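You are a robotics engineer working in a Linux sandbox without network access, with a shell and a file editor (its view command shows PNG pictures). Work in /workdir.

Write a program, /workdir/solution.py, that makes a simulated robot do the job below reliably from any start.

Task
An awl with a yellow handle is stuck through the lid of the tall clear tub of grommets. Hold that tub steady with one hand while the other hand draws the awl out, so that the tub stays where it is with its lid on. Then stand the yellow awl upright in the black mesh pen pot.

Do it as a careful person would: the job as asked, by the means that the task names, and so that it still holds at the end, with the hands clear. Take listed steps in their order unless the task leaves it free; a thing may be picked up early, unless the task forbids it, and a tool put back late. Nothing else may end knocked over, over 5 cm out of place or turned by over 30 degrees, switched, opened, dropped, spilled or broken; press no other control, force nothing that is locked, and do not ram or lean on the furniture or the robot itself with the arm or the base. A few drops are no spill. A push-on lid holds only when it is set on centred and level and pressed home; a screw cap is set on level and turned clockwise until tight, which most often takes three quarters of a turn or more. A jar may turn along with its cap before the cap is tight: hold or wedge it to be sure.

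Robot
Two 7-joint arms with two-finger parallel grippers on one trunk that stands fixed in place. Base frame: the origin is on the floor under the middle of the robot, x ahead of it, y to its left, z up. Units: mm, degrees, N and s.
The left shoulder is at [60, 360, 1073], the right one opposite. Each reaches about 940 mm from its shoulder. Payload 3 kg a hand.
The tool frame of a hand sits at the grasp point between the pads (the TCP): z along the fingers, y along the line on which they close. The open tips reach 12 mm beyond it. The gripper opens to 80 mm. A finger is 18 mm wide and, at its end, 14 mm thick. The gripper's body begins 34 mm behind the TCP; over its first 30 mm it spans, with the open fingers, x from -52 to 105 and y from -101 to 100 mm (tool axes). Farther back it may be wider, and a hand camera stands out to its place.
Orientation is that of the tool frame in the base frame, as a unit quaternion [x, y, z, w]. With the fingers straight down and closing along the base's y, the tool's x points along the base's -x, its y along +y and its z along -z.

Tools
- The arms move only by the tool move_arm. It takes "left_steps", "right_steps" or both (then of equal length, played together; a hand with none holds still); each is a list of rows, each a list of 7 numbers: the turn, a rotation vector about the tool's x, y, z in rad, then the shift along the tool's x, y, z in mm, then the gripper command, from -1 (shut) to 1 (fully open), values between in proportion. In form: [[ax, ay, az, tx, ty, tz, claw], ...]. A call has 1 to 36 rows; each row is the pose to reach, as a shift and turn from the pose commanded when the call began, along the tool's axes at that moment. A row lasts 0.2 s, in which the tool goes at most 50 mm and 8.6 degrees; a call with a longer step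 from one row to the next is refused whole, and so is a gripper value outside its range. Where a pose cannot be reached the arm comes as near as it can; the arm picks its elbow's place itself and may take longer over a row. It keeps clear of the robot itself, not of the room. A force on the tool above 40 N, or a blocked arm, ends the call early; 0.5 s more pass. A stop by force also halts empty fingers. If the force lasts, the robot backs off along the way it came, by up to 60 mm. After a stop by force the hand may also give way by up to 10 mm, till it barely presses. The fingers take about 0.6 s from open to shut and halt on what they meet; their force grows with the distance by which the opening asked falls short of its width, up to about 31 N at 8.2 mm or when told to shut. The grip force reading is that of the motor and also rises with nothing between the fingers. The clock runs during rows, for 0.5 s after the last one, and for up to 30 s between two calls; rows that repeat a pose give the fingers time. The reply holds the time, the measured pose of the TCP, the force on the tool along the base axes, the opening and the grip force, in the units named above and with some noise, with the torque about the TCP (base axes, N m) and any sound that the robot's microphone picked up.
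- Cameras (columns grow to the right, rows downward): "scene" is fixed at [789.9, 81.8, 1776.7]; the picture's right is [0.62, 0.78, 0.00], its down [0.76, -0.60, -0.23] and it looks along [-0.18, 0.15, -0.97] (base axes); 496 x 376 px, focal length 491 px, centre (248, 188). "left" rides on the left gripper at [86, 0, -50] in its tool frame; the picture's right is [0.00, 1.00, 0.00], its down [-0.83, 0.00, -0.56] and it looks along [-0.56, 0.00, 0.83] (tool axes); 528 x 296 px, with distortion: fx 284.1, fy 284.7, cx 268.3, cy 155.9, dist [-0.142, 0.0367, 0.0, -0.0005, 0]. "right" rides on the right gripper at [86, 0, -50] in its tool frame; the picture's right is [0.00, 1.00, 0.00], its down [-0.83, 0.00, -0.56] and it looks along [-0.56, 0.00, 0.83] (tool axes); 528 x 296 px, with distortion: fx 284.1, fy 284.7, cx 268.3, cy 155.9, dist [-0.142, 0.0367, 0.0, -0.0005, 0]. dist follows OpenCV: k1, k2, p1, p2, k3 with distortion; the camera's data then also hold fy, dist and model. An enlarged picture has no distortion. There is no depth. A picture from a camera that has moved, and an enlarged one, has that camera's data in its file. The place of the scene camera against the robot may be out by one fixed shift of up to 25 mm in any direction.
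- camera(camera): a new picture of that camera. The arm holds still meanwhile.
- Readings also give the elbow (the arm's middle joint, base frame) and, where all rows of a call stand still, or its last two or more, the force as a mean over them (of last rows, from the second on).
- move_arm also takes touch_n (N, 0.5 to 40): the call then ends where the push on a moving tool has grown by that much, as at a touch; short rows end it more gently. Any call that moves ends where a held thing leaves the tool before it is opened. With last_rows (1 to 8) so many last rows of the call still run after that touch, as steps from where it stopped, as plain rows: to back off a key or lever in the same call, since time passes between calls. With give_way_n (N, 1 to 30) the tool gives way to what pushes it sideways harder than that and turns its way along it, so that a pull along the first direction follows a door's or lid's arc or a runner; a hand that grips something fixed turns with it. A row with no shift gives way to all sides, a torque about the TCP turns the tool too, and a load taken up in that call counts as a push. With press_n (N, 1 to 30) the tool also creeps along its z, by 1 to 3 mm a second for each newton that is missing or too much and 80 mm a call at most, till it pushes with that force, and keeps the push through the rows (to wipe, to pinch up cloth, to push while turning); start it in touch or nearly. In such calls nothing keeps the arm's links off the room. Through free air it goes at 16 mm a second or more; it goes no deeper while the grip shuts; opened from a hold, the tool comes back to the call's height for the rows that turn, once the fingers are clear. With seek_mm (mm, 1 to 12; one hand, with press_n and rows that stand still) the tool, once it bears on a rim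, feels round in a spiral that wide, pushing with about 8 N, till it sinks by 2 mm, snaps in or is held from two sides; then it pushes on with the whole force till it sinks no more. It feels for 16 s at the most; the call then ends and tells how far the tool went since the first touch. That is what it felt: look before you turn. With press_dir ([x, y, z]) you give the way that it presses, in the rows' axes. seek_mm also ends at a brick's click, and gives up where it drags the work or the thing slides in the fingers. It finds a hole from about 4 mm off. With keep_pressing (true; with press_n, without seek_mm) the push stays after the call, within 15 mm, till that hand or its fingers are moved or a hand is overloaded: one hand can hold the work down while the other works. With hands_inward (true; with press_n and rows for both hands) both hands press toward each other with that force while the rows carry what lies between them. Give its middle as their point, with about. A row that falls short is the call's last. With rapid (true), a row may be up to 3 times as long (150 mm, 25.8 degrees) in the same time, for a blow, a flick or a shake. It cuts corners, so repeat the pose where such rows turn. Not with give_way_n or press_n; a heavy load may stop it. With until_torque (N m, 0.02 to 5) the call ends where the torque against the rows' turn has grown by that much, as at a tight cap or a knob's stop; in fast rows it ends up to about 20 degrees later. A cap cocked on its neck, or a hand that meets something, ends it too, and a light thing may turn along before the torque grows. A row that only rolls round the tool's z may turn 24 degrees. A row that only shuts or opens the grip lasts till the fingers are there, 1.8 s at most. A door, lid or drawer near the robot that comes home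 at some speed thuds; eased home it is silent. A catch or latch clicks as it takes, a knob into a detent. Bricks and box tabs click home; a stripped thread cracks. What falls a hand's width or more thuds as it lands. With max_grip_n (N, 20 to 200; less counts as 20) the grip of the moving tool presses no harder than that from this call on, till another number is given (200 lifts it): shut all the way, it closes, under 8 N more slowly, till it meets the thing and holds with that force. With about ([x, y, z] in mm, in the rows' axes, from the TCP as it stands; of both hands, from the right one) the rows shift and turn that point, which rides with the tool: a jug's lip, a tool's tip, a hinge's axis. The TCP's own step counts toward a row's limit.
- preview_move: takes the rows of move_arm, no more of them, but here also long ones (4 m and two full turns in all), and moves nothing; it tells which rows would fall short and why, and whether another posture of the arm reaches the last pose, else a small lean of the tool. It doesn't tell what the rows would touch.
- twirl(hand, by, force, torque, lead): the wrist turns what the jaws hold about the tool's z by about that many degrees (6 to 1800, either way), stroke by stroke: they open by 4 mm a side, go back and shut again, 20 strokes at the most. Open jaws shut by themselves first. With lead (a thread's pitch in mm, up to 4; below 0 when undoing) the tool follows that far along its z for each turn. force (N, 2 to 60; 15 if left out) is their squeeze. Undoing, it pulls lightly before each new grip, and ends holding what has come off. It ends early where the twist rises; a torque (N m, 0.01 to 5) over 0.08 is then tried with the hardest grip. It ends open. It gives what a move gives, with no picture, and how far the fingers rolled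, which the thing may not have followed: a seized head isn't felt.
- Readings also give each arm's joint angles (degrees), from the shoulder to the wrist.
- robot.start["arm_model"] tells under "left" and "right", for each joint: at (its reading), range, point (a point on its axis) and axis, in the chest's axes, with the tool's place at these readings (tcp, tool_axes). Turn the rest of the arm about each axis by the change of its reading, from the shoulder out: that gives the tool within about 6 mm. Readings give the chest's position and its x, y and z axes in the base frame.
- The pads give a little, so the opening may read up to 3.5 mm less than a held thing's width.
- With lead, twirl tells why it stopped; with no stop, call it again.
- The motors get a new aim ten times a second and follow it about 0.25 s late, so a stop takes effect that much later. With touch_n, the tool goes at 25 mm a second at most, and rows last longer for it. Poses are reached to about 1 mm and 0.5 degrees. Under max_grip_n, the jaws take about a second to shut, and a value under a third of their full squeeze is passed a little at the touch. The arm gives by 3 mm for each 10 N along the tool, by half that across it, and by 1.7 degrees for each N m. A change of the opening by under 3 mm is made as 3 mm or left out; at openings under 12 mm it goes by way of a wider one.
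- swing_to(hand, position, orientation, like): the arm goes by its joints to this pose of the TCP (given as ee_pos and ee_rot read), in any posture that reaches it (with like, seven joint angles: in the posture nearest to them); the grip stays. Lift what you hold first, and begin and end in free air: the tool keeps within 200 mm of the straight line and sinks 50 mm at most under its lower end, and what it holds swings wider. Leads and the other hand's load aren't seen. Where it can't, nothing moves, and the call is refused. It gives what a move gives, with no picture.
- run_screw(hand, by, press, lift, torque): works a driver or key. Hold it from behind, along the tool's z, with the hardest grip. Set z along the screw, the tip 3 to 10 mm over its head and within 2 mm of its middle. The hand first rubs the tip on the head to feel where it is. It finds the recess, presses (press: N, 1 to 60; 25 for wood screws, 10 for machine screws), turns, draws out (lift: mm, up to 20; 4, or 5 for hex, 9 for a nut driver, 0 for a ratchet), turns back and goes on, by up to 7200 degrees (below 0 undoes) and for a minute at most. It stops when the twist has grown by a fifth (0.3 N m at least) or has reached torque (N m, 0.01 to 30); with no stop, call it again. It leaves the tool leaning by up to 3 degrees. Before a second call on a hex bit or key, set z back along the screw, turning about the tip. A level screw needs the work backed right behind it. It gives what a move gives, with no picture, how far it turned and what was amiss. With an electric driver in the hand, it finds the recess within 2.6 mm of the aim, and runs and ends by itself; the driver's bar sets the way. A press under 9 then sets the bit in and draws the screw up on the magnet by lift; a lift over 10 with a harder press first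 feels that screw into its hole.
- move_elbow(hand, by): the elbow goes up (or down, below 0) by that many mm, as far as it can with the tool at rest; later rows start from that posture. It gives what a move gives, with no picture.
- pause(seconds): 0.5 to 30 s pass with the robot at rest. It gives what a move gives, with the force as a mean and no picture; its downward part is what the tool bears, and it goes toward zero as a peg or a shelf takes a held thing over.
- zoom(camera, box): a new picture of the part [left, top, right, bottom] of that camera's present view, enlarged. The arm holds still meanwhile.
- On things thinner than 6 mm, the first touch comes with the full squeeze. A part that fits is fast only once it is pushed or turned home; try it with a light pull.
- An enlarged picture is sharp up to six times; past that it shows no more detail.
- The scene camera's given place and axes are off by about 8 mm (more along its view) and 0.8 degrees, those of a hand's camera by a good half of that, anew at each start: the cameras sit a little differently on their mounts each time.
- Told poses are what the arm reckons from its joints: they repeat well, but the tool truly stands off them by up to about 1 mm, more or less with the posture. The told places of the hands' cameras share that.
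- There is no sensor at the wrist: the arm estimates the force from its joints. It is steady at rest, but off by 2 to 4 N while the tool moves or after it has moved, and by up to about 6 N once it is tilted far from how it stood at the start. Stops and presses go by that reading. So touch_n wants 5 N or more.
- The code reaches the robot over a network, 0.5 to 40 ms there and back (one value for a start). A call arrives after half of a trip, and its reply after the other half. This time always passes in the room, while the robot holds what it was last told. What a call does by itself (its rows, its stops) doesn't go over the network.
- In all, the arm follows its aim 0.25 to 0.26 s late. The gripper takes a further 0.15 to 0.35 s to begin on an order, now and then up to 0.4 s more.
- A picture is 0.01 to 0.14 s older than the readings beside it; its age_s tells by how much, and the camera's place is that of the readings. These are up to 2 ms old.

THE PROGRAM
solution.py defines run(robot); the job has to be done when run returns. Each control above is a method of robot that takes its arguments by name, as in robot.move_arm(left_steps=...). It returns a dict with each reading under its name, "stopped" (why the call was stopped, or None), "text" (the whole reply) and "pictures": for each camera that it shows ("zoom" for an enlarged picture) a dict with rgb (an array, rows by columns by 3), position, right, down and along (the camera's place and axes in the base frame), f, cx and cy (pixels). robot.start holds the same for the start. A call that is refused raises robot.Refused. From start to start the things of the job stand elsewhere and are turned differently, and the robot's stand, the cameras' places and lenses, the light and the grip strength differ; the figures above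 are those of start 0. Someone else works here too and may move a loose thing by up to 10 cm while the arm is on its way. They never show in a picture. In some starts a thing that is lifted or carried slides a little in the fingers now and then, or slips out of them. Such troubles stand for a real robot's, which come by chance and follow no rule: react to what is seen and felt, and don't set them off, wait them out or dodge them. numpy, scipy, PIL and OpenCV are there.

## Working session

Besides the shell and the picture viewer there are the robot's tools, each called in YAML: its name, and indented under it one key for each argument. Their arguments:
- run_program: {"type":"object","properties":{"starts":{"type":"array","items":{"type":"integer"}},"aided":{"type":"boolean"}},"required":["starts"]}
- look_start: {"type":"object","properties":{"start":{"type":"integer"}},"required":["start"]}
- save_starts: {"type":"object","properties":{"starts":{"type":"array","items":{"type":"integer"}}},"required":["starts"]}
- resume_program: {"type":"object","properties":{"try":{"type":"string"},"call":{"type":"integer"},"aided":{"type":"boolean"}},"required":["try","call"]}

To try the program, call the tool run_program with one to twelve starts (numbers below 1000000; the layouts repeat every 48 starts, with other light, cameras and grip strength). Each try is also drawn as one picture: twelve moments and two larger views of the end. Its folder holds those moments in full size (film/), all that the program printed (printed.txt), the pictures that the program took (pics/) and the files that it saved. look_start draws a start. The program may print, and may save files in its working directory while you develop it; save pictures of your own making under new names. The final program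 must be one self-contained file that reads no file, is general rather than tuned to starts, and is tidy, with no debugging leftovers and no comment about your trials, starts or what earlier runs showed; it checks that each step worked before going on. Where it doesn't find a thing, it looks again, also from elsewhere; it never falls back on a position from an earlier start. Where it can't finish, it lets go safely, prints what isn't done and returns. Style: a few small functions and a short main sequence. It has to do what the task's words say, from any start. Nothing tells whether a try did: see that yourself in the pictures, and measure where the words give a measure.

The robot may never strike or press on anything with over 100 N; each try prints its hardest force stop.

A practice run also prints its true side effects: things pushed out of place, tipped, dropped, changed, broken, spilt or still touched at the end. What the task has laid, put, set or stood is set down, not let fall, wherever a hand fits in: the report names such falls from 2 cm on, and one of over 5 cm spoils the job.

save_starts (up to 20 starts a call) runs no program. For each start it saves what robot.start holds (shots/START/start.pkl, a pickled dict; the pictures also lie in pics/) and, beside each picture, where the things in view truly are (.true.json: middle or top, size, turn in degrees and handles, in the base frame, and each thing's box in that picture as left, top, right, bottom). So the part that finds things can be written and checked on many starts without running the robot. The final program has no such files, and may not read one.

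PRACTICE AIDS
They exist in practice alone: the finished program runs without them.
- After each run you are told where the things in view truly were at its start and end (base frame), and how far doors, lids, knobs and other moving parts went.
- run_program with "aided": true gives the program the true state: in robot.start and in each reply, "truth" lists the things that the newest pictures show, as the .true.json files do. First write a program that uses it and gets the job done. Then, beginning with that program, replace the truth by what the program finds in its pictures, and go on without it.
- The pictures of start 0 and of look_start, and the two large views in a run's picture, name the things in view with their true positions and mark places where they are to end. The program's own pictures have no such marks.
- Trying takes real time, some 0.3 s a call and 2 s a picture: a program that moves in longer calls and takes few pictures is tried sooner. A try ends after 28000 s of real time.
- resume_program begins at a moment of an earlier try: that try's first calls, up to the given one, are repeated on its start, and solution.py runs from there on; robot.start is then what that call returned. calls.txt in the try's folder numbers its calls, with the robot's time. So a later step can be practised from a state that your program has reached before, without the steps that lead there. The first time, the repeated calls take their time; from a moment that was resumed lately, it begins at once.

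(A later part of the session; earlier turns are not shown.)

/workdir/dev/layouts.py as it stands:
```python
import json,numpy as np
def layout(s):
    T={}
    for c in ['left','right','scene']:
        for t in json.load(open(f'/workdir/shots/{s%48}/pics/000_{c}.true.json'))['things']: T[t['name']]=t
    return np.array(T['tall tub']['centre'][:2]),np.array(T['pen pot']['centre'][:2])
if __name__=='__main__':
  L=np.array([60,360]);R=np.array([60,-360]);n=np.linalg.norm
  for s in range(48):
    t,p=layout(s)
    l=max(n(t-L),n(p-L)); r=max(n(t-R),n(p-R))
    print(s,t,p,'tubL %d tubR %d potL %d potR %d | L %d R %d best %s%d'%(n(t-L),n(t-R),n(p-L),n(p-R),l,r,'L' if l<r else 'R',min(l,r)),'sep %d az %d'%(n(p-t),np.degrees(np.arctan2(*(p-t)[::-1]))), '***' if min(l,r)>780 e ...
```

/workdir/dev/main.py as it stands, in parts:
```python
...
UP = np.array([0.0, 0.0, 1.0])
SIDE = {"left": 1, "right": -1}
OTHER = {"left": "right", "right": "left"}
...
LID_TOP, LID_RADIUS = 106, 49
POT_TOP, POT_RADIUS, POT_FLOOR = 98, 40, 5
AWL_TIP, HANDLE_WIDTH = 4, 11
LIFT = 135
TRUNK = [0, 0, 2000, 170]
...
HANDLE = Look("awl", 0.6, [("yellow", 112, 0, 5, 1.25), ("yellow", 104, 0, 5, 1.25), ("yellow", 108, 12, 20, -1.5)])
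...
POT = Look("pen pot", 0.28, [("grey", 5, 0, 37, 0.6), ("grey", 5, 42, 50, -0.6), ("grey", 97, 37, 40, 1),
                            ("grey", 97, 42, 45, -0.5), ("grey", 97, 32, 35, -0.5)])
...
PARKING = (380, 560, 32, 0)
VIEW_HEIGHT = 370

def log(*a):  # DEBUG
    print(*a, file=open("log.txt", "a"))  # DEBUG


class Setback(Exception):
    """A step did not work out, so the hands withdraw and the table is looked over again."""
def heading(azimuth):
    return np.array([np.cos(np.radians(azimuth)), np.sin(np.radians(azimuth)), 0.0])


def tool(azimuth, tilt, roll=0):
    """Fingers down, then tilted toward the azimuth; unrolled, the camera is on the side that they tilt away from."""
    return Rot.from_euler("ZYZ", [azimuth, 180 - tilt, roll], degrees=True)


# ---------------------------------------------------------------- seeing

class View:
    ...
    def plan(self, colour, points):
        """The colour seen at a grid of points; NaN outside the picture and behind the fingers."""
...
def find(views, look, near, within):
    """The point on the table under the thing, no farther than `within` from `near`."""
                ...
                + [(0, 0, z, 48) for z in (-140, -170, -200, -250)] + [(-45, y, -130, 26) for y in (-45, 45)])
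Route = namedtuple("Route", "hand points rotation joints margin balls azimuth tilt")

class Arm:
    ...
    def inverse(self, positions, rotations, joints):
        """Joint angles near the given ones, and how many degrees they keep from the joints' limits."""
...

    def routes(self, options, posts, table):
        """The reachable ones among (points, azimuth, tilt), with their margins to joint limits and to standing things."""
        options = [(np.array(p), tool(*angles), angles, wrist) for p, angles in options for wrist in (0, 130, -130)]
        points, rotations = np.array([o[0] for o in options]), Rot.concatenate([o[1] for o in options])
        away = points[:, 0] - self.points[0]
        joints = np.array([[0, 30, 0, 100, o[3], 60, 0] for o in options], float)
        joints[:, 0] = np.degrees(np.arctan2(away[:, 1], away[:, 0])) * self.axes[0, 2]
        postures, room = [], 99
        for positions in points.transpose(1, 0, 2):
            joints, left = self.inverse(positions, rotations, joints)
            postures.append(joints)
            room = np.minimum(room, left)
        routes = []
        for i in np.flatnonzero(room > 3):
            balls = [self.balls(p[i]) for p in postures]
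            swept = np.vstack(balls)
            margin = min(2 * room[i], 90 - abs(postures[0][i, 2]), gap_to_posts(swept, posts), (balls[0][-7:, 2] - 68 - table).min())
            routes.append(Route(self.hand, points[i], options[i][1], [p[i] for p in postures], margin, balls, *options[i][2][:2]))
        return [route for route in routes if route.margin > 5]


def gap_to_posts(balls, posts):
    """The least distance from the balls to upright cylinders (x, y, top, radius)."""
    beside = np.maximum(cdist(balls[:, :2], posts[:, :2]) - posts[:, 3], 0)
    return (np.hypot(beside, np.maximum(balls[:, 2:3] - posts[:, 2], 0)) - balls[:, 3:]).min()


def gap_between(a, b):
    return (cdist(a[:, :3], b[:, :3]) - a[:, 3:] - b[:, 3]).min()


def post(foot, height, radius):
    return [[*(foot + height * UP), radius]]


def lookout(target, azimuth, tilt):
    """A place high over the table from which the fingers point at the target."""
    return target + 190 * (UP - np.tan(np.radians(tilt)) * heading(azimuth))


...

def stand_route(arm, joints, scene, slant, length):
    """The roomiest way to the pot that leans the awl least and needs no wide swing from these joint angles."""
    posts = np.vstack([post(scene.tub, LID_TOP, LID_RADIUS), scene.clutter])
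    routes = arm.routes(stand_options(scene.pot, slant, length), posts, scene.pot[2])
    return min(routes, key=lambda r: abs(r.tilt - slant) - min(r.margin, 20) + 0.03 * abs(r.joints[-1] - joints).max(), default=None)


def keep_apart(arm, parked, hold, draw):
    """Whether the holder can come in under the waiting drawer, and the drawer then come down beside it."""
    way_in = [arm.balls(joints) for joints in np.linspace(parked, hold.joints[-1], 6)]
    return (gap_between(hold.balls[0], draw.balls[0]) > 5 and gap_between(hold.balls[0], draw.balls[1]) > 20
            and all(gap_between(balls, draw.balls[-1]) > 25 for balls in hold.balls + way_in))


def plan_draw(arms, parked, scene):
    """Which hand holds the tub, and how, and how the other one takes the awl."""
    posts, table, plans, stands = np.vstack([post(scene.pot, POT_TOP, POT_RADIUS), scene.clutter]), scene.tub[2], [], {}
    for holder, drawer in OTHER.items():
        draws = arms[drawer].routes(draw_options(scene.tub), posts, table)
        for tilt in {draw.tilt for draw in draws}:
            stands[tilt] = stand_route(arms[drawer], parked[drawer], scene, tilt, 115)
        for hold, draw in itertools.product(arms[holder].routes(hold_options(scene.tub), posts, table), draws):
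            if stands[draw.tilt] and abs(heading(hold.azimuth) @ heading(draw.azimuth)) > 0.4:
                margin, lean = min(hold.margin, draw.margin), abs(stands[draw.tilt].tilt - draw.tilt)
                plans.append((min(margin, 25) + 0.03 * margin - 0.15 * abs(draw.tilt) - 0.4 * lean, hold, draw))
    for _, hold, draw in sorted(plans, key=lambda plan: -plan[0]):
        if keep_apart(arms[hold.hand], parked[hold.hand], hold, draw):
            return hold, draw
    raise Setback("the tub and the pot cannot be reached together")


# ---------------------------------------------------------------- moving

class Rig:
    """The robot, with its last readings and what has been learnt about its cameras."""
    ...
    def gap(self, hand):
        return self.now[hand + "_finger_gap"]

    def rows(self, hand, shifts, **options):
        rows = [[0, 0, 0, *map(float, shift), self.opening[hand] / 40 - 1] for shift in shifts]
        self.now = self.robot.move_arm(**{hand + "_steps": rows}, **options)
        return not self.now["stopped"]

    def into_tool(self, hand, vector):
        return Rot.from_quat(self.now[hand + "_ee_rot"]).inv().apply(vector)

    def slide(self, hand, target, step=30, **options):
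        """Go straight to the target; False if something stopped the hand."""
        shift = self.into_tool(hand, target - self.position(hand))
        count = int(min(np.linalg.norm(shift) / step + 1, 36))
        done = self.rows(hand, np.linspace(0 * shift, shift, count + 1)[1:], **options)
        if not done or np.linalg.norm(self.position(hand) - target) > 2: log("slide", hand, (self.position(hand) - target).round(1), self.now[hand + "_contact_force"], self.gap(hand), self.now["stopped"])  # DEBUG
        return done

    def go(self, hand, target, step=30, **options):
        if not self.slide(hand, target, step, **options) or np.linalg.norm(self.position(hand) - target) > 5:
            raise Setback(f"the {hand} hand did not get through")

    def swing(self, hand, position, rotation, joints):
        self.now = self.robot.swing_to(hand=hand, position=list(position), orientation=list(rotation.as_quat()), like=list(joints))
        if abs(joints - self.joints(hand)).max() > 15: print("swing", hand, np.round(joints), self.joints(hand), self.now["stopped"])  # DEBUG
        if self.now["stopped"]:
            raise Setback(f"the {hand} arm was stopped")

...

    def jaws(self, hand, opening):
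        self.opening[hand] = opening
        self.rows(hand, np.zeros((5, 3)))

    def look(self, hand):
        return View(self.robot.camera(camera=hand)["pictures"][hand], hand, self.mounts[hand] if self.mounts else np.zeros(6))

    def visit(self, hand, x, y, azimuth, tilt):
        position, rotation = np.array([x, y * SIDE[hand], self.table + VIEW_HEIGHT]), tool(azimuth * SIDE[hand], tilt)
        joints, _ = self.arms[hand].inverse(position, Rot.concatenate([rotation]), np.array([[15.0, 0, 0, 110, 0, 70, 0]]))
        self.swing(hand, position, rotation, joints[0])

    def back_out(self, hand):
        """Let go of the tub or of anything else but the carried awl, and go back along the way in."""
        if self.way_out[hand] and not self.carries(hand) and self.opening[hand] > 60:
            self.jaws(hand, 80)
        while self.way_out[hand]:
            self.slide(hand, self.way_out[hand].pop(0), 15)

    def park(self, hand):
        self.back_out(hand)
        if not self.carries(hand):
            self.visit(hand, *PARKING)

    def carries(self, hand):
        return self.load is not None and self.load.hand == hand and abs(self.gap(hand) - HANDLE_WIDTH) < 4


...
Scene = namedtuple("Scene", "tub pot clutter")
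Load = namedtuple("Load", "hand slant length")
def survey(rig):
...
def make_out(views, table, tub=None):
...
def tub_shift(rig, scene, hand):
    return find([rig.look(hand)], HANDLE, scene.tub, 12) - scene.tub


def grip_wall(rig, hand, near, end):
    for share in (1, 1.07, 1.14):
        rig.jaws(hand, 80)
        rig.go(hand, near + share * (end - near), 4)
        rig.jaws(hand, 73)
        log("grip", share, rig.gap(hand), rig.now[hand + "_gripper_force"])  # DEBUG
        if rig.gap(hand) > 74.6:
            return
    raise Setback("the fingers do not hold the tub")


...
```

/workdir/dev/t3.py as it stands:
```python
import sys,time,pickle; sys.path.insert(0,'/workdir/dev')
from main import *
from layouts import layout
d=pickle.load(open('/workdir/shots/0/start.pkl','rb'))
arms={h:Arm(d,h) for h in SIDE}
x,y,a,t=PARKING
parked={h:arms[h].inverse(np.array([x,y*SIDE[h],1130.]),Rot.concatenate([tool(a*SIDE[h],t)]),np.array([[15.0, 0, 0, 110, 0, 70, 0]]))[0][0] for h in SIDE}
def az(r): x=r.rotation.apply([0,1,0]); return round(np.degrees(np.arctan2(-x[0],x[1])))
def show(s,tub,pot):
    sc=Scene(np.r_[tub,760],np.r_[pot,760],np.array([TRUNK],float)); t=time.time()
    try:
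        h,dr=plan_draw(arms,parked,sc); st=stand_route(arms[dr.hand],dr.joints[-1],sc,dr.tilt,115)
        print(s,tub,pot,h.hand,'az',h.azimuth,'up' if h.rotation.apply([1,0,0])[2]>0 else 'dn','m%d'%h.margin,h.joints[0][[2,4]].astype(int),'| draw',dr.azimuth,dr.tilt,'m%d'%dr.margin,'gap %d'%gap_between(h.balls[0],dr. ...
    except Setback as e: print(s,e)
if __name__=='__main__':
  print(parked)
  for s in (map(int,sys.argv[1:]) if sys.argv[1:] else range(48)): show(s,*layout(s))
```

View /tmp/m.png

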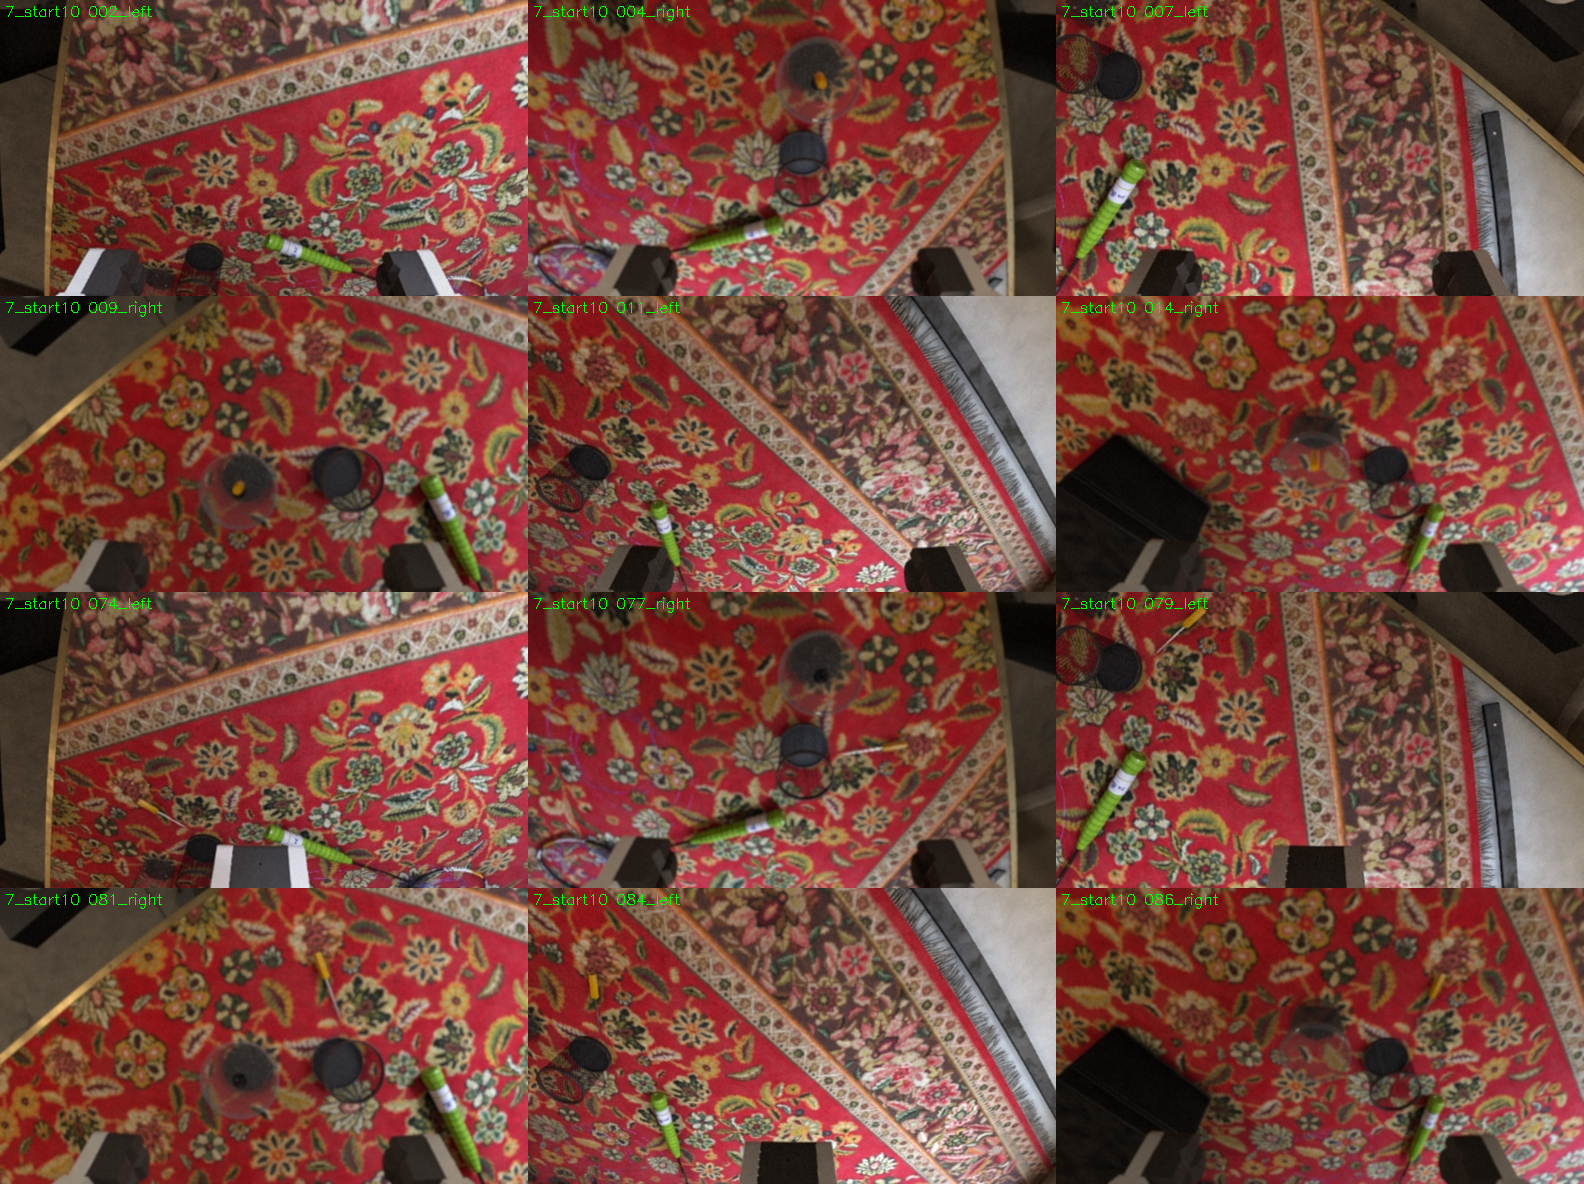

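```bash
cd /workdir && cp dev/main.py dev/main_v2.py && python3 - <<'EOF'
import re
s=open('dev/main.py').read()
def sub(a,b):
    global s
    assert s.count(a)==1,(s.count(a),a)
    s=s.replace(a,b)
def between(a,b,new):
    global s
    i=s.index(a); j=s.index(b,i) if b else len(s)
    s=s[:i]+new+s[j:]
sub('"hand points rotation joints margin balls azimuth tilt"','"hand points angles joints margin balls"')
between('    def routes(','def gap_to_posts','''    def routes(self, options, posts, table):
        """The reachable ones among lists of (point, angles), with their margins to joint limits and standing things."""
        wrists, options = zip(*itertools.product((0, 130, -130), options))
        points, angles = np.array(options, float).transpose(2, 0, 1, 3)
        away = points[:, 0] - self.points[0]
        joints = np.array([[0, 30, 0, 100, wrist, 60, 0] for wrist in wrists], float)
        joints[:, 0] = np.degrees(np.arctan2(away[:, 1], away[:, 0])) * self.axes[0, 2]
        postures, room = [], 99
        for i in range(points.shape[1]):
            joints, left = self.inverse(points[:, i], tool(angles[:, i]), joints)
            postures.append(joints)
            room = np.minimum(room, left)
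        routes = []
        for i in np.flatnonzero(room > 3):
            joints = np.array(postures)[:, i]
            balls = [self.balls(posture) for posture in joints]
            margin = min(2 * room[i], 90 - abs(joints[0, 2]), gap_to_posts(np.vstack(balls), posts), (balls[0][-7:, 2] - 68 - table).min())
            routes.append(Route(self.hand, points[i], angles[i], joints, margin, balls))
        return [route for route in routes if route.margin > 5]


''')
between('def tool(','# ------','''def tool(angles):
    """Fingers down, tilted toward an azimuth (the camera trails on the other side), then rolled: (azimuth, tilt, roll)."""
    return Rot.from_euler("ZYZ", np.array(angles) * [1, -1, 1] + [0, 180, 0], degrees=True)


''')
between('def lookout(','def stand_route','''def from_above(end, way_in, foot, azimuth, tilt):
    """Last pose first: the end of a reach, its beginning, and a lookout from which the camera sees the place."""
    lookout = foot + LOOKOUT_HEIGHT * UP - (45 + 1.5 * tilt) * heading(azimuth)
    return [(end, (azimuth, tilt, 0)), (end - LIFT * way_in, (azimuth, tilt, 0)), (lookout, (azimuth, tilt / 3, 0))]


def hold_options(tub):
    """Ways to clasp the tub's top edge: the hand is rolled, one finger on the lid, the other on the wall."""
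    for azimuth, roll in itertools.product(range(-80, 81, 5), (45, -45, 135, -135)):
        ahead, low_side = heading(azimuth), -np.sign(np.tan(np.radians(roll))) * heading(azimuth + 90)
        end = tub + (LID_TOP + 1) * UP - 44 * ahead + 9 * low_side
        yield [(end + up * UP - back * ahead, (azimuth, 72, roll)) for up, back in ((-8, 0), (0, 45), (120, 45), (200, 155))]


def draw_options(tub):
    for azimuth, tilt in itertools.product(range(0, 360, 15), (0, -15, 15, -30, 30, -45, 45)):
        yield from_above(tub + (LID_TOP + 13) * UP, -UP, tub, azimuth, tilt)


def stand_options(pot, slant, length):
    """Ways to lean the awl on the pot's wall; it lies at `slant` to the fingers and reaches `length` from the TCP."""
    for azimuth, lean in itertools.product(range(0, 360, 15), (11, -11, 20, -20)):
        along = tool((azimuth, lean, 0)).apply(UP)
        tip = pot + POT_FLOOR * UP - heading(azimuth) * np.sign(lean) * (28 - 93 * np.tan(np.radians(abs(lean))))
        yield from_above(tip - length * along, along, pot, azimuth, lean + slant)


''')
sub('abs(r.tilt - slant)','abs(r.angles[0, 1] - slant)')
between('def plan_draw','# ------','''def plan_draw(arms, parked, scene):
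    """Which hand holds the tub, and how, and how the other one takes the awl."""
    posts, table, plans = np.vstack([post(scene.pot, POT_TOP, POT_RADIUS), scene.clutter]), scene.tub[2], []
    for holder, drawer in OTHER.items():
        draws = arms[drawer].routes(draw_options(scene.tub), posts, table)
        stands = {tilt: stand_route(arms[drawer], parked[drawer], scene, tilt, 115) for tilt in {d.angles[0, 1] for d in draws}}
        for hold, draw in itertools.product(arms[holder].routes(hold_options(scene.tub), posts, table), draws):
            azimuth, tilt, _ = draw.angles[0]
            if stands[tilt] and abs(heading(hold.angles[0, 0]) @ heading(azimuth)) > 0.4:
                margin, lean = min(hold.margin, draw.margin), abs(stands[tilt].angles[0, 1] - tilt)
                plans.append((min(margin, 25) + 0.03 * margin - 0.15 * abs(tilt) - 0.4 * lean, hold, draw))
    for _, hold, draw in sorted(plans, key=lambda plan: -plan[0]):
        if keep_apart(arms[hold.hand], parked[hold.hand], hold, draw):
            return hold, draw
    raise Setback("the tub and the pot cannot be reached together")


''')
sub('VIEW_HEIGHT = 370','VIEW_HEIGHT, LOOKOUT_HEIGHT = 370, 300')
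sub('LIFT = 135','LIFT = 150')
between('    def swing(','    def jaws','''    def swing(self, hand, position, angles, joints):
        self.now = self.robot.swing_to(hand=hand, position=list(position), orientation=list(tool(angles).as_quat()), like=list(joints))
        if abs(joints - self.joints(hand)).max() > 15: print("swing", hand, np.round(joints), self.joints(hand), self.now["stopped"])  # DEBUG
        if self.now["stopped"]:
            raise Setback(f"the {hand} arm was stopped")

    def enter(self, route, index=-1):
        self.swing(route.hand, route.points[index], route.angles[index], route.joints[index])

''')
between('    def visit(','    def carries','''    def visit(self, hand, x, y, azimuth, tilt):
        position, angles = np.array([x, y * SIDE[hand], self.table + VIEW_HEIGHT]), (azimuth * SIDE[hand], tilt, 0)
        joints, _ = self.arms[hand].inverse(position, tool([angles]), np.array([[15.0, 0, 0, 110, 0, 70, 0]]))
        self.swing(hand, position, angles, joints[0])

    def back_out(self, hand):
        while self.way_out[hand]:
            self.slide(hand, self.way_out[hand].pop(0), 15)

    def park(self, hand):
        self.back_out(hand)
        if not self.carries(hand):
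            self.visit(hand, *PARKING)

''')
between('def grip_wall',None,'''def trace(rig, hand, tag):  # DEBUG
    if "truth" in rig.robot.start:  # DEBUG
        T = {t["name"]: t for t in rig.robot.camera(camera=hand)["truth"]}  # DEBUG
        a = T.get("grommet awl")  # DEBUG
        log("trace", tag, "t", rig.now["t"], "gap", rig.gap(hand), "F", rig.now[hand + "_contact_force"], a and (rig.into_tool(hand, a["centre"] - rig.position(hand)).round(1), a["centre"], a["tilt"]), [T[k]["centre"] for k in ("tall tub", "pen pot") if k in T])  # DEBUG


def hold_tub(rig, scene, hold, draw):
    hand = hold.hand
    rig.jaws(hand, 50)
    rig.enter(draw)
    rig.enter(hold)
    rig.way_out[hand] = list(hold.points[3:])
    rig.go(hand, hold.points[2])
    rig.way_out[hand] = list(hold.points[2:])
    rig.go(hand, hold.points[1] + tub_shift(rig, scene, draw.hand), 8, touch_n=10)
    end, near = hold.points[:2] + tub_shift(rig, scene, draw.hand)
    trace(rig, draw.hand, "before hold")  # DEBUG
    rig.way_out[hand][:0] = [end + 10 * UP, near]
    rig.go(hand, end + 8 * UP, 5, touch_n=10)
    if rig.slide(hand, end - 8 * UP, 1.5, touch_n=6):
        raise Setback("the fingers did not meet the lid")
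    for rig.opening[hand] in (50, 40):
        rig.rows(hand, np.zeros((8, 3)), press_n=16, press_dir=list(rig.into_tool(hand, -UP)), keep_pressing=True)
    log("hold", (rig.position(hand) - end).round(1), rig.now[hand + "_contact_force"], rig.gap(hand), rig.now[hand + "_gripper_force"])  # DEBUG


def check_awl_in(rig, hand):
    if not rig.carries(hand):
        raise Setback("the awl is not in the fingers")


def pinch(rig, hand, end):
    if rig.slide(hand, end - 8 * UP, 1, touch_n=5):
        raise Setback("the fingers did not meet the lid")
    rig.slide(hand, rig.position(hand) + 1 * UP)
    rig.jaws(hand, 0)


def draw_awl(rig, scene, draw):
    hand = draw.hand
    end, out = draw.points[:2] + tub_shift(rig, scene, hand)
    trace(rig, hand, "held")  # DEBUG
    rig.jaws(hand, 28)
    rig.enter(draw, 1)
    rig.way_out[hand] = [out]
    rig.go(hand, end + 20 * UP, 8, touch_n=10)
    pinch(rig, hand, end)
    rig.load = Load(hand, draw.angles[0, 1], rig.position(hand)[2] - rig.table - AWL_TIP - REGRIP)
    check_awl_in(rig, hand)
    trace(rig, hand, "pinched")  # DEBUG
    if REGRIP:
        rig.go(hand, rig.position(hand) + REGRIP * UP, 3)
        trace(rig, hand, "eased")  # DEBUG
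        rig.jaws(hand, 22)
        pinch(rig, hand, end)
        trace(rig, hand, "regripped")  # DEBUG
    rig.go(hand, out, 8)
    rig.way_out[hand] = []
    trace(rig, hand, "drawn")  # DEBUG
    check_awl_in(rig, hand)


def stand_awl(rig, scene):
    hand, slant, length = rig.load
    route = stand_route(rig.arms[hand], rig.joints(hand), scene, slant, length)
    if route is None:
        raise Setback("the pot is out of reach")
    trace(rig, hand, "waited")  # DEBUG
    rig.enter(route)
    trace(rig, hand, "lookout")  # DEBUG
    check_awl_in(rig, hand)
    end, entry = route.points[:2] + find([rig.look(hand)], POT, scene.pot, 12) - scene.pot
    rig.enter(route, 1)
    rig.way_out[hand] = [entry]
    rig.go(hand, entry)
    trace(rig, hand, "entry")  # DEBUG
    rig.go(hand, end + 0.15 * (entry - end), 8, touch_n=8)
    rig.slide(hand, end - 0.04 * (entry - end), 1, touch_n=5)
    log("down", (rig.position(hand) - end).round(1))  # DEBUG
    trace(rig, hand, "down")  # DEBUG
    rig.slide(hand, rig.position(hand) + 1 * UP)
    check_awl_in(rig, hand)
    rig.jaws(hand, 26)
    rig.load = None
    rig.slide(hand, rig.position(hand) + 40 * UP, 8)
    trace(rig, hand, "stood")  # DEBUG


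REGRIP = 10


def run(robot):
    rig, tub = Rig(robot), None
    for _ in range(2):
        order = list(SIDE)
        try:
            views = survey(rig)
            scene = make_out(views, rig.table, tub)
            if not any(map(rig.carries, SIDE)):
                if tub is not None:
                    find(views, HANDLE, scene.pot, 45)
                    print("DONE")
                    break
                for hand in SIDE: rig.park(hand)
                hold, draw = plan_draw(rig.arms, {hand: rig.joints(hand) for hand in SIDE}, scene)
                order = [hold.hand, draw.hand]
                log("plan", hold.hand, hold.angles[0], int(hold.margin), draw.angles[0], int(draw.margin))  # DEBUG
                hold_tub(rig, scene, hold, draw)
                draw_awl(rig, scene, draw)
                tub = scene.tub
                rig.jaws(hold.hand, 50)
                rig.back_out(hold.hand)
                rig.park(hold.hand)
            stand_awl(rig, scene)
        except (Setback, robot.Refused) as why:
            print("SETBACK", rig.now["t"], why, rig.now["stopped"])
        rig.back_out(order[1])
        for hand in order: rig.park(hand)
''')
open('dev/main.py','w').write(s)
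t=open('dev/t3.py').read()
t=t[:t.index('parked=')]+'''parked={h:arms[h].inverse(np.array([x,y*SIDE[h],1130.]),tool([(a*SIDE[h],t,0)]),np.array([[15.0, 0, 0, 110, 0, 70, 0]]))[0][0] for h in SIDE}
def show(s,tub,pot):
    sc=Scene(np.r_[tub,760],np.r_[pot,760],np.array([TRUNK],float)); t=time.time()
    try:
        h,dr=plan_draw(arms,parked,sc); st=stand_route(arms[dr.hand],dr.joints[1],sc,dr.angles[0,1],115)
        print(s,tub,pot,h.hand,h.angles[0,[0,2]],'m%d'%h.margin,'| draw',dr.angles[0,:2],'m%d'%dr.margin,'gap %d'%gap_between(h.balls[0],dr.balls[0]),'| stand',st.angles[0,:2],'m%d'%st.margin,'t%.1f'%(time.time()-t),flush=True)
    except Setback as e: print(s,e)
if __name__=='__main__':
  for s in (map(int,sys.argv[1:]) if sys.argv[1:] else range(48)): show(s,*layout(s))
'''
open('dev/t3.py','w').write(t)
EOF
OMP_NUM_THREADS=1 python3 dev/t3.py 2 3 8 9 10 > /tmp/a.txt & OMP_NUM_THREADS=1 python3 dev/t3.py 14 21 33 39 43 47; wait; cat /tmp/a.txt; cp dev/main.py solution.py
```

```text
14 [ 600. -215.] [522.   6.] right [80. 45.] m49 | draw [255.  15.] m63 gap 12 | stand [225.  26.] m62 t7.8
21 [ 650. -261.] [539. -96.] right [ 75. 135.] m56 | draw [285.  30.] m48 gap 7 | stand [255.  19.] m50 t6.9
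33 [ 785. -150.] [775. 359.] right [ 75. 135.] m69 | draw [285.  45.] m38 gap 6 | stand [270.  34.] m60 t7.2
39 [ 681. -200.] [593. 321.] left [ -80. -135.] m77 | draw [75. 15.] m71 gap 9 | stand [75. 26.] m55 t6.6
43 [ 498. -150.] [384. 325.] left [-80. -45.] m12 | draw [90.  0.] m23 gap 9 | stand [90. 11.] m25 t7.3
47 [ 501. -200.] [526.  90.] left [-80. -45.] m20 | draw [120.  15.] m22 gap 10 | stand [120.  26.] m62 t8.3
2 [ 650. -386.] [ 481. -137.] left [ -75. -135.] m24 | draw [90.  0.] m67 gap 6 | stand [120.  11.] m23 t5.7
3 [ 497. -100.] [652. 155.] right [  80. -135.] m6 | draw [240.   0.] m64 gap 7 | stand [285. -11.] m84 t8.1
8 [ 700. -110.] [629. 297.] right [ 80. 135.] m75 | draw [285.  15.] m73 gap 9 | stand [270.   4.] m59 t7.1
9 [ 700. -324.] [646. -60.] left [-30. 135.] m41 | draw [135.   0.] m68 gap 8 | stand [180. -11.] m65 t5.4
10 [ 600. -264.] [ 673. -139.] left [ -70. -135.] m32 | draw [90.  0.] m48 gap 7 | stand [75. 11.] m44 t7.0
```

run_program:
  starts: [10,11,14,33,3,21]
  aided: true

```text
start 10: the program ran to its end; ended at 149 s after 81 calls; force stops 0; side effects: none; picture: runs/021_start10/film.png
truly, at the start (base frame, mm): tall tub middle [600.0, -264.0, 812.0], turned -90.0 degrees; grommet awl middle [599.0, -264.0, 819.0], turned -70.0 degrees; pen pot middle [673.0, -139.0, 809.0], turned 1.0 degrees; tall tub lid middle [600.0, -264.0, 863.0], turned -90.0 degrees
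truly, at the end (base frame, mm): tall tub middle [602.0, -266.0, 812.0], turned -88.0 degrees; grommet awl middle [674.0, -140.0, 808.0], turned -37.0 degrees; pen pot middle [673.0, -139.0, 809.0], turned 1.0 degrees
SETBACK 143.4 the awl is not to be seen there None

start 11: the program ran to its end; ended at 137 s after 79 calls; force stops 0; side effects: none; picture: runs/021_start11/film.png
truly, at the start (base frame, mm): tall tub middle [596.0, -200.0, 812.0], turned -90.0 degrees; grommet awl middle [595.0, -200.0, 819.0], turned -70.0 degrees; pen pot middle [715.0, -58.0, 809.0], turned -162.0 degrees; tall tub lid middle [596.0, -200.0, 863.0], turned -90.0 degrees
truly, at the end (base frame, mm): tall tub middle [599.0, -204.0, 812.0], turned -85.0 degrees; grommet awl middle [705.0, -76.0, 818.0], turned -91.0 degrees; pen pot middle [715.0, -58.0, 809.0], turned -162.0 degrees; tall tub lid middle [599.0, -204.0, 863.0], turned -84.0 degrees
DONE

start 14: the program ran to its end; ended at 138 s after 68 calls; force stops 0; side effects: none; picture: runs/021_start14/film.png
truly, at the start (base frame, mm): tall tub middle [600.0, -215.0, 812.0], turned -90.0 degrees; grommet awl middle [599.0, -215.0, 819.0], turned -70.0 degrees; pen pot middle [522.0, 6.0, 809.0], turned 71.0 degrees; tall tub lid middle [600.0, -215.0, 863.0], turned -90.0 degrees
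truly, at the end (base frame, mm): tall tub middle [605.0, -209.0, 812.0], turned -97.0 degrees; grommet awl middle [721.0, 295.0, 765.0], turned 37.0 degrees; pen pot middle [522.0, 6.0, 809.0], turned 71.0 degrees
truly, parts that move: tool case lid turns from 0 (shut) to 105 (open) degrees: -0 at the start, -0 to -0 on the way, -0 at the end
SETBACK 112.6 the left arm was stopped stopped (left hand): the held thing left the tool; the commanded pose is now the measured one
SETBACK 132.6 the awl is not to be seen there None

start 33: the program ran to its end; ended at 197 s after 91 calls; force stops 0; side effects: none; picture: runs/021_start33/film.png
truly, at the start (base frame, mm): tall tub middle [785.0, -150.0, 812.0], turned -90.0 degrees; grommet awl middle [784.0, -150.0, 819.0], turned -70.0 degrees; pen pot middle [775.0, 359.0, 809.0], turned 123.0 degrees; tall tub lid middle [785.0, -150.0, 863.0], turned -90.0 degrees
truly, at the end (base frame, mm): tall tub middle [788.0, -147.0, 812.0], turned -102.0 degrees; grommet awl middle [791.0, -162.0, 816.0], turned -115.0 degrees; pen pot middle [775.0, 359.0, 809.0], turned 123.0 degrees
truly, parts that move: tool case lid turns from 0 (shut) to 105 (open) degrees: -0 at the start, -0 to -0 on the way, -0 at the end
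SETBACK 90.5 the awl is not in the fingers None
SETBACK 181.1 the awl is not in the fingers None

start 3: the program ran to its end; ended at 83 s after 32 calls; force stops 0; side effects: none; picture: runs/021_start3/film.png
truly, at the start (base frame, mm): tall tub middle [497.0, -100.0, 812.0], turned -90.0 degrees; grommet awl middle [496.0, -100.0, 819.0], turned -70.0 degrees; pen pot middle [652.0, 155.0, 809.0], turned 120.0 degrees; tall tub lid middle [497.0, -100.0, 863.0], turned -90.0 degrees
truly, at the end (base frame, mm): tall tub middle [497.0, -100.0, 812.0], turned -90.0 degrees; grommet awl middle [496.0, -100.0, 819.0], turned -70.0 degrees; pen pot middle [652.0, 155.0, 809.0], turned 120.0 degrees
SETBACK 22.5 the tub and the pot cannot be reached together None
SETBACK 65.1 the tub and the pot cannot be reached together None

start 21: the program ran to its end; ended at 130 s after 68 calls; force stops 0; side effects: none; picture: runs/021_start21/film.png
truly, at the start (base frame, mm): tall tub middle [650.0, -261.0, 812.0], turned -90.0 degrees; grommet awl middle [649.0, -261.0, 819.0], turned -70.0 degrees; pen pot middle [539.0, -96.0, 809.0], turned -135.0 degrees; tall tub lid middle [650.0, -261.0, 863.0], turned -90.0 degrees
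truly, at the end (base frame, mm): tall tub middle [651.0, -259.0, 812.0], turned -92.0 degrees; grommet awl middle [360.0, -219.0, 766.0], turned -106.0 degrees; pen pot middle [539.0, -96.0, 809.0], turned -135.0 degrees
truly, parts that move: tool case lid turns from 0 (shut) to 105 (open) degrees: -0 at the start, -0 to -0 on the way, -0 at the end
swing left [ -6.  19.  47. 103.  -9.  62. -62.] [ 12.4  45.1  44.6  70.  -17.7  58.4 -37.8] stopped (left hand): the held thing left the tool; the commanded pose is now the measured one
SETBACK 103.5 the left arm was stopped stopped (left hand): the held thing left the tool; the commanded pose is now the measured one
SETBACK 123.8 the awl is not to be seen there None
```

```bash
cd /workdir && for s in 10 11 14 21 33; do echo == $s; sed 's/array//g; s/\.0\b//g' runs/021_start$s/log.txt | cut -c1-190; done
```

```text
== 10
find tub [ 599.  -263.   760.5] 1.45
find pen pot [ 673.  -139.   760.5] 0.47
plan left [ -70.   72. -135.] 33 [90.  0.  0.] 48
find awl [ 597.  -267.   760.5] 0.95
find awl [ 597.  -266.   760.5] 0.98
trace before hold t 52.5 gap 80 F [0.4, 0.8, 1.6] (([-43.4,  -0.9, 241.6]), [599, -264, 819], 2) [[600, -264, 812], [673, -139, 809]]
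slide left [-0.1 -0.5  7.2] [0, 1.4, 2.8] 50.1 stopped in row 11 (left hand): the force on the tool changed by as much as was asked; the commanded pose now lies on the row's line, as far alo
hold [ 1.  -0.9  0.1] [-0.1, 1.9, 15.8] 43.5 11
find awl [ 597.5 -265.   760.5] 1.06
trace held t 63.1 gap 80 F [0.2, -0.5, 1.8] (([-42. ,  -0.9, 241.9]), [599, -265, 819], 2) [[601, -265, 812], [673, -139, 809]]
slide right [0.3 0.5 6.9] [0.7, 1, 3.6] 27.8 stopped in row 24 (right hand): the force on the tool changed by as much as was asked; the commanded pose now lies on the row's line, as far alon
trace pinched t 79.5 gap 10.3 F [3.4, 1.7, 3] (([ 1.3, -2.4, 60.4]), [601, -266, 820], 3) [[601, -266, 812], [673, -139, 809]]
trace eased t 80.8 gap 10.3 F [2.1, -0.2, -0.1] (([ 1.2, -3. , 60.7]), [601, -266, 829], 3) [[601, -266, 812], [673, -139, 809]]
slide right [-0.3 -0.3  7.3] [1.9, 1.1, 2.5] 22.3 stopped in row 13 (right hand): the force on the tool changed by as much as was asked; the commanded pose now lies on the row's line, as far
trace regripped t 88.2 gap 10.3 F [3.5, -1.1, 1] (([-0.2, -2.8, 60.2]), [601, -265, 820], 4) [[601, -266, 812], [673, -139, 809]]
trace drawn t 92.5 gap 10.3 F [0.1, -0.3, -0.4] (([-0.3, -3.7, 60.7]), [601, -264, 968], 4) [[601, -266, 812], [673, -139, 809]]
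slide left [-0.6  1.3 -6.1] [-0.4, 1.5, 0.2] 49.5 None
trace waited t 104.8 gap 10.3 F [0.5, -1.9, 0.2] (([-0.3, -2.4, 60.3]), [600, -264, 968], 4) [[602, -266, 812], [673, -139, 809]]
trace lookout t 107.2 gap 10.3 F [-0.2, 0.3, -0.6] (([ 0.3, -2.3, 60. ]), [661, -195, 1001], 4) [[602, -266, 812], [673, -139, 809]]
find pen pot [ 674.  -137.   760.5] 0.44
trace entry t 108.9 gap 10.3 F [0.9, -0.1, 1.6] (([ 0.5, -2.8, 60.8]), [664, -184, 957], 9) [[602, -266, 812], [673, -139, 809]]
slide right [-0.3 -2.3 14.5] [-1.1, 0.9, 2.3] 10.3 stopped in row 19 (right hand): the force on the tool changed by as much as was asked; the commanded pose now lies on the row's line, as fa
down [-0.  -1.2  8.6]
trace down t 118.8 gap 10.3 F [-1.1, 0.9, 2.3] (([ 0.1, -1.9, 60.2]), [671, -157, 819], 9) [[602, -266, 812], [673, -139, 809]]
trace stood t 122.9 gap 26.5 F [0.9, -0.1, 3] (([ -7.4,  -0.5, 114.5]), [674, -140, 808], 38) [[602, -266, 812], [673, -139, 809]]
find pen pot [ 673.  -139.   760.5] 0.48
find awl [ 649.5 -133.5  760.5] 0.48
== 11
find tub [ 593.  -201.   761.1] 1.4
find pen pot [713.  -57.  761.1] 0.55
plan left [ -80.   72. -135.] 46 [75.  0.  0.] 51
find awl [ 592.5 -204.5  761.1] 0.98
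find awl [ 592.5 -204.   761.1] 1
trace before hold t 44.8 gap 80 F [-1.7, 1, -0.4] (([-46.3,  -1. , 242. ]), [595, -200, 819], 2) [[596, -200, 812], [715, -58, 809]]
slide left [0.2 0.3 5.5] [0.1, 0, 1.8] 50.2 stopped in row 11 (left hand): the force on the tool changed by as much as was asked; the commanded pose now lies on the row's line, as far along 
hold [ 1.2 -0.4 -1.2] [0.5, 1.4, 16.2] 43.2 10.4
find awl [ 599.5 -206.   761.1] 1.08
trace held t 55.3 gap 80 F [-1.7, 1.2, -0.1] (([-44.3,  -5.9, 242.2]), [599, -203, 819], 1) [[598, -202, 812], [715, -58, 809]]
slide right [ 0.3 -0.3  6.2] [-1.2, 2, 1.7] 28.2 stopped in row 25 (right hand): the force on the tool changed by as much as was asked; the commanded pose now lies on the row's line, as far 
trace pinched t 72.2 gap 10.6 F [-1.2, 2, 1.7] (([-3.3,  0.6, 58.5]), [600, -203, 820], 1) [[598, -203, 812], [715, -58, 809]]
trace eased t 73.5 gap 10.6 F [-0.5, 1.9, -0.4] (([-3.1, -0.1, 59.1]), [601, -204, 830], 1) [[598, -203, 812], [715, -58, 809]]
slide right [0.4 0.3 6.2] [-1.3, 1, 1] 21.8 stopped in row 14 (right hand): the force on the tool changed by as much as was asked; the commanded pose now lies on the row's line, as far along
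trace regripped t 81.5 gap 9.6 F [-0.8, 1.4, 0.4] (([-1.6, -0.5, 59.6]), [601, -204, 820], 0) [[598, -203, 812], [715, -58, 809]]
trace drawn t 85.8 gap 9.6 F [-0.9, 0, -1.2] (([-2.1,  0.1, 60.1]), [600, -205, 970], 0) [[599, -203, 812], [715, -58, 809]]
slide left [ 0.8  1.3 -6.3] [-0.2, 0.7, -1.6] 50.2 None
trace waited t 97.5 gap 9.6 F [-0.1, 0.6, -1] (([-2.2, -0.4, 59.6]), [600, -205, 970], 0) [[599, -204, 812], [715, -58, 809]]
trace lookout t 99.5 gap 9.6 F [-0.4, 0.4, -0.1] (([-2.2, -0.3, 59.5]), [685, -105, 1002], 4) [[599, -204, 812], [715, -58, 809]]
find pen pot [714.5 -59.5 761.1] 0.51
trace entry t 101.4 gap 9.6 F [-1.7, 2.1, -0.5] (([-1.6,  0.1, 59.6]), [692, -99, 957], 11) [[599, -204, 812], [715, -58, 809]]
slide right [-1.7 -2.4 15.3] [-1.2, 1.5, 1] 9.6 stopped in row 17 (right hand): the force on the tool changed by as much as was asked; the commanded pose now lies on the row's line, as far a
down [-1.2 -1.4  9.4]
trace down t 111.1 gap 9.6 F [-1.2, 1.5, 1] (([-2.6, -0.5, 59.6]), [706, -75, 819], 11) [[599, -204, 812], [715, -58, 809]]
trace stood t 115.4 gap 25.6 F [-1.8, 0.4, -1] (([  6.1,   0.2, 100.1]), [705, -76, 818], 12) [[599, -204, 812], [715, -58, 809]]
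find pen pot [713.  -59.  761.1] 0.5
find awl [696.5 -86.5 761.1] 1.17
== 14
find tub [ 599.  -213.   761.1] 1.48
find pen pot [523.    7.  761.1] 0.48
plan right [ 80.  72. 135.] 41 [255.  15.   0.] 65
find awl [ 600.  -209.   761.1] 0.94
find awl [ 600.  -208.5  761.1] 0.94
trace before hold t 56.9 gap 80 F [0.5, -0.4, 1] (([-48.2,   1.3, 247.6]), [599, -215, 819], 2) [[600, -215, 812], [522, 6, 809]]
slide right [ 0.3 -0.3  6.2] [-0.1, 1.4, 2.8] 50.1 stopped in row 10 (right hand): the force on the tool changed by as much as was asked; the commanded pose now lies on the row's line, as fa
hold [ 1.8 -0.2 -0.7] [0.5, 0, 14.9] 43.2 9.8
find awl [ 604.  -204.   761.1] 0.92
trace held t 68 gap 80 F [0.3, 1, 0.6] (([-42.7,   2.5, 246.2]), [602, -210, 820], 2) [[604, -210, 812], [522, 6, 809]]
slide left [-0.7 -0.1  8.2] [-0.3, 0.3, 0.7] 27.8 stopped in row 24 (left hand): the force on the tool changed by as much as was asked; the commanded pose now lies on the row's line, as far 
trace pinched t 84.8 gap 9.7 F [1.1, 1, 1.9] (([10.6,  0.5, 62.1]), [603, -210, 819], 1) [[605, -210, 812], [522, 6, 809]]
trace eased t 86.1 gap 9.7 F [0.5, 0.4, -2.3] (([11.3,  0.2, 61.2]), [603, -209, 829], 1) [[605, -210, 812], [522, 6, 809]]
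slide left [0.1 0.  8.1] [0.7, 0.8, 0.3] 21.6 stopped in row 16 (left hand): the force on the tool changed by as much as was asked; the commanded pose now lies on the row's line, as far alon
trace regripped t 94.1 gap 9.7 F [2.2, 1.4, 0.8] (([10.5,  2.7, 60.5]), [605, -210, 820], 4) [[605, -210, 812], [522, 6, 809]]
trace drawn t 98.4 gap 9.4 F [1.5, 0.8, -0.3] (([10. , -0.1, 63. ]), [603, -211, 967], 2) [[605, -210, 812], [522, 6, 809]]
slide right [-0.2  1.  -4.5] [-1.5, 0.3, -1.6] 49.9 None
trace waited t 109.5 gap 9.4 F [-0.3, -0.8, -0.9] (([10.1,  0.2, 62.4]), [604, -211, 967], 2) [[605, -209, 812], [522, 6, 809]]
find pen pot [523.    9.  761.1] 0.46
find awl [552.   16.5 761.1] 0.27
== 21
find tub [ 649.  -259.   760.8] 1.52
find pen pot [539.  -97.  760.8] 0.5
plan right [ 70.  72. 135.] 46 [285.  30.   0.] 45
find awl [ 648.  -260.   760.8] 1.17
find awl [ 648.  -260.   760.8] 1.2
trace before hold t 49.3 gap 80.1 F [-0.7, 0.2, -0.1] (([-48.8,  -0.7, 254.1]), [649, -261, 819], 2) [[650, -261, 812], [539, -96, 809]]
slide right [ 0.4 -0.7  7.1] [-1.4, 0, 1.9] 50.1 stopped in row 10 (right hand): the force on the tool changed by as much as was asked; the commanded pose now lies on the row's line, as far 
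hold [ 1.9 -0.9  0.7] [0.6, 0.6, 16.2] 42.6 8.8
find awl [ 648.5 -260.5  760.8] 1.19
trace held t 58.9 gap 80.1 F [-1, 0.4, 0.2] (([-49.2,  -0.4, 253.3]), [649, -261, 820], 2) [[651, -261, 812], [539, -96, 809]]
slide left [-0.4  0.   9.3] [-0.8, 0.2, 1.3] 28.3 stopped in row 23 (left hand): the force on the tool changed by as much as was asked; the commanded pose now lies on the row's line, as far 
trace pinched t 75.9 gap 10.9 F [-0.1, 0.6, 1.4] (([31.1,  0.7, 53.5]), [649, -260, 820], 2) [[651, -260, 812], [539, -96, 809]]
trace eased t 77.3 gap 11.2 F [-0.9, -0.1, 0.7] (([31.3,  2.4, 54.1]), [650, -260, 829], 3) [[651, -260, 812], [539, -96, 809]]
slide left [ 0.  -0.3  9.3] [-1.9, 0.6, 0.8] 21.8 stopped in row 15 (left hand): the force on the tool changed by as much as was asked; the commanded pose now lies on the row's line, as far 
trace regripped t 85.6 gap 10.9 F [-0.8, 0.9, 0.5] (([31.9,  1.6, 52.7]), [650, -259, 820], 3) [[651, -260, 812], [539, -96, 809]]
trace drawn t 89.9 gap 10.9 F [-0.7, 0.8, -0.4] (([31.9,  2.1, 53.4]), [650, -260, 968], 3) [[651, -260, 812], [539, -96, 809]]
slide right [-0.2  0.2 -4.2] [0.2, 0.5, -2] 49.8 None
trace waited t 101.3 gap 10.9 F [-1, 0.7, -0.8] (([31.2,  1.6, 53.5]), [650, -261, 968], 2) [[651, -259, 812], [539, -96, 809]]
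find pen pot [541.  -97.  760.8] 0.51
find awl [535.5 -78.5 760.8] 0.27
== 33
find tub [ 781.  -151.   759.7] 1.03
find pen pot [773.  357.  759.7] 0.33
plan right [ 75.  72. 135.] 47 [285.  45.   0.] 42
find awl [ 782.  -151.   759.7] 1.09
find awl [ 782.  -151.   759.7] 1.09
trace before hold t 47.5 gap 79.9 F [0.3, 2.2, -0.9] (([-44.6,   2.7, 261.8]), [784, -150, 819], 2) [[785, -150, 812], [775, 359, 809]]
slide right [ 0.5 -0.2  7.5] [-1.9, 0, 1.8] 50.2 stopped in row 9 (right hand): the force on the tool changed by as much as was asked; the commanded pose now lies on the row's line, as far a
hold [2.6 0.2 0.5] [0.7, -0.5, 15.5] 43.5 6.9
find awl [ 782.  -153.   759.7] 1.11
trace held t 58.2 gap 79.9 F [1, 1.7, -1.6] (([-45.9,   2.7, 261.3]), [784, -151, 820], 2) [[785, -150, 812], [775, 359, 809]]
slide left [-1.6 -1.1 -0.9] [1.8, 1.7, 0.8] 27.5 None
slide left [ 0.3 -0.2 10.3] [0.8, 2.8, -0.3] 27.5 stopped in row 24 (left hand): the force on the tool changed by as much as was asked; the commanded pose now lies on the row's line, as far 
trace pinched t 76.4 gap 11.1 F [3, 2.7, 0.8] (([45.4,  2.5, 42. ]), [784, -150, 820], 3) [[784, -149, 812], [775, 359, 809]]
trace eased t 77.8 gap 11.1 F [1.3, 2.3, -1.2] (([45.2,  2.4, 42.3]), [784, -150, 830], 3) [[784, -149, 812], [775, 359, 809]]
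slide left [-0.5  0.  10.5] [0.1, 1.2, -0.9] 22.1 stopped in row 15 (left hand): the force on the tool changed by as much as was asked; the commanded pose now lies on the row's line, as far 
trace regripped t 86 gap 0 F [-0.6, 2.4, 0.5] (([37.8,  3.4, 55.5]), [789, -164, 816], 20) [[784, -149, 812], [775, 359, 809]]
trace drawn t 90.5 gap 0 F [1.5, 2.4, -1.5] (([141.7,   2.6, 159.1]), [789, -164, 816], 20) [[784, -149, 812], [775, 359, 809]]
slide right [-1.5  0.2 -6.9] [-1.1, 0.5, 1.3] 41 None
find tub [ 779.  -155.   759.7] 0.82
find pen pot [773.  357.  759.7] 0.34
plan right [ 75.  72. 135.] 47 [285.  45.   0.] 42
find awl [ 783.  -144.5  759.7] 0.92
find awl [ 783.  -144.5  759.7] 0.94
trace before hold t 149.7 gap 0 F [0.7, 2.3, 0.7] (([-56.3,   6.5, 267.3]), [789, -164, 816], 21) [[785, -149, 812], [775, 359, 809]]
slide right [ 0.5 -0.3  7.3] [-1.5, 0.3, 2.3] 50.5 stopped in row 9 (right hand): the force on the tool changed by as much as was asked; the commanded pose now lies on the row's line, as far
hold [ 1.7 -0.3  0.5] [-0.1, -0.2, 15.1] 43.7 7.9
find awl [ 785.5 -145.   759.7] 0.91
trace held t 163.9 gap 0 F [0.6, 2.4, 0.7] (([-55. ,   9.2, 267.2]), [791, -162, 816], 20) [[788, -147, 812], [775, 359, 809]]
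slide left [-0.1  0.  10.3] [1, 2.4, 0.1] 28.1 stopped in row 23 (left hand): the force on the tool changed by as much as was asked; the commanded pose now lies on the row's line, as far alo
slide left [ 0.3  1.5 -1.8] [1.3, 2.6, 0.3] 0 None
slide right [-1.3 -0.4 -6.7] [-0.5, -0.1, 3.5] 40.5 None
```

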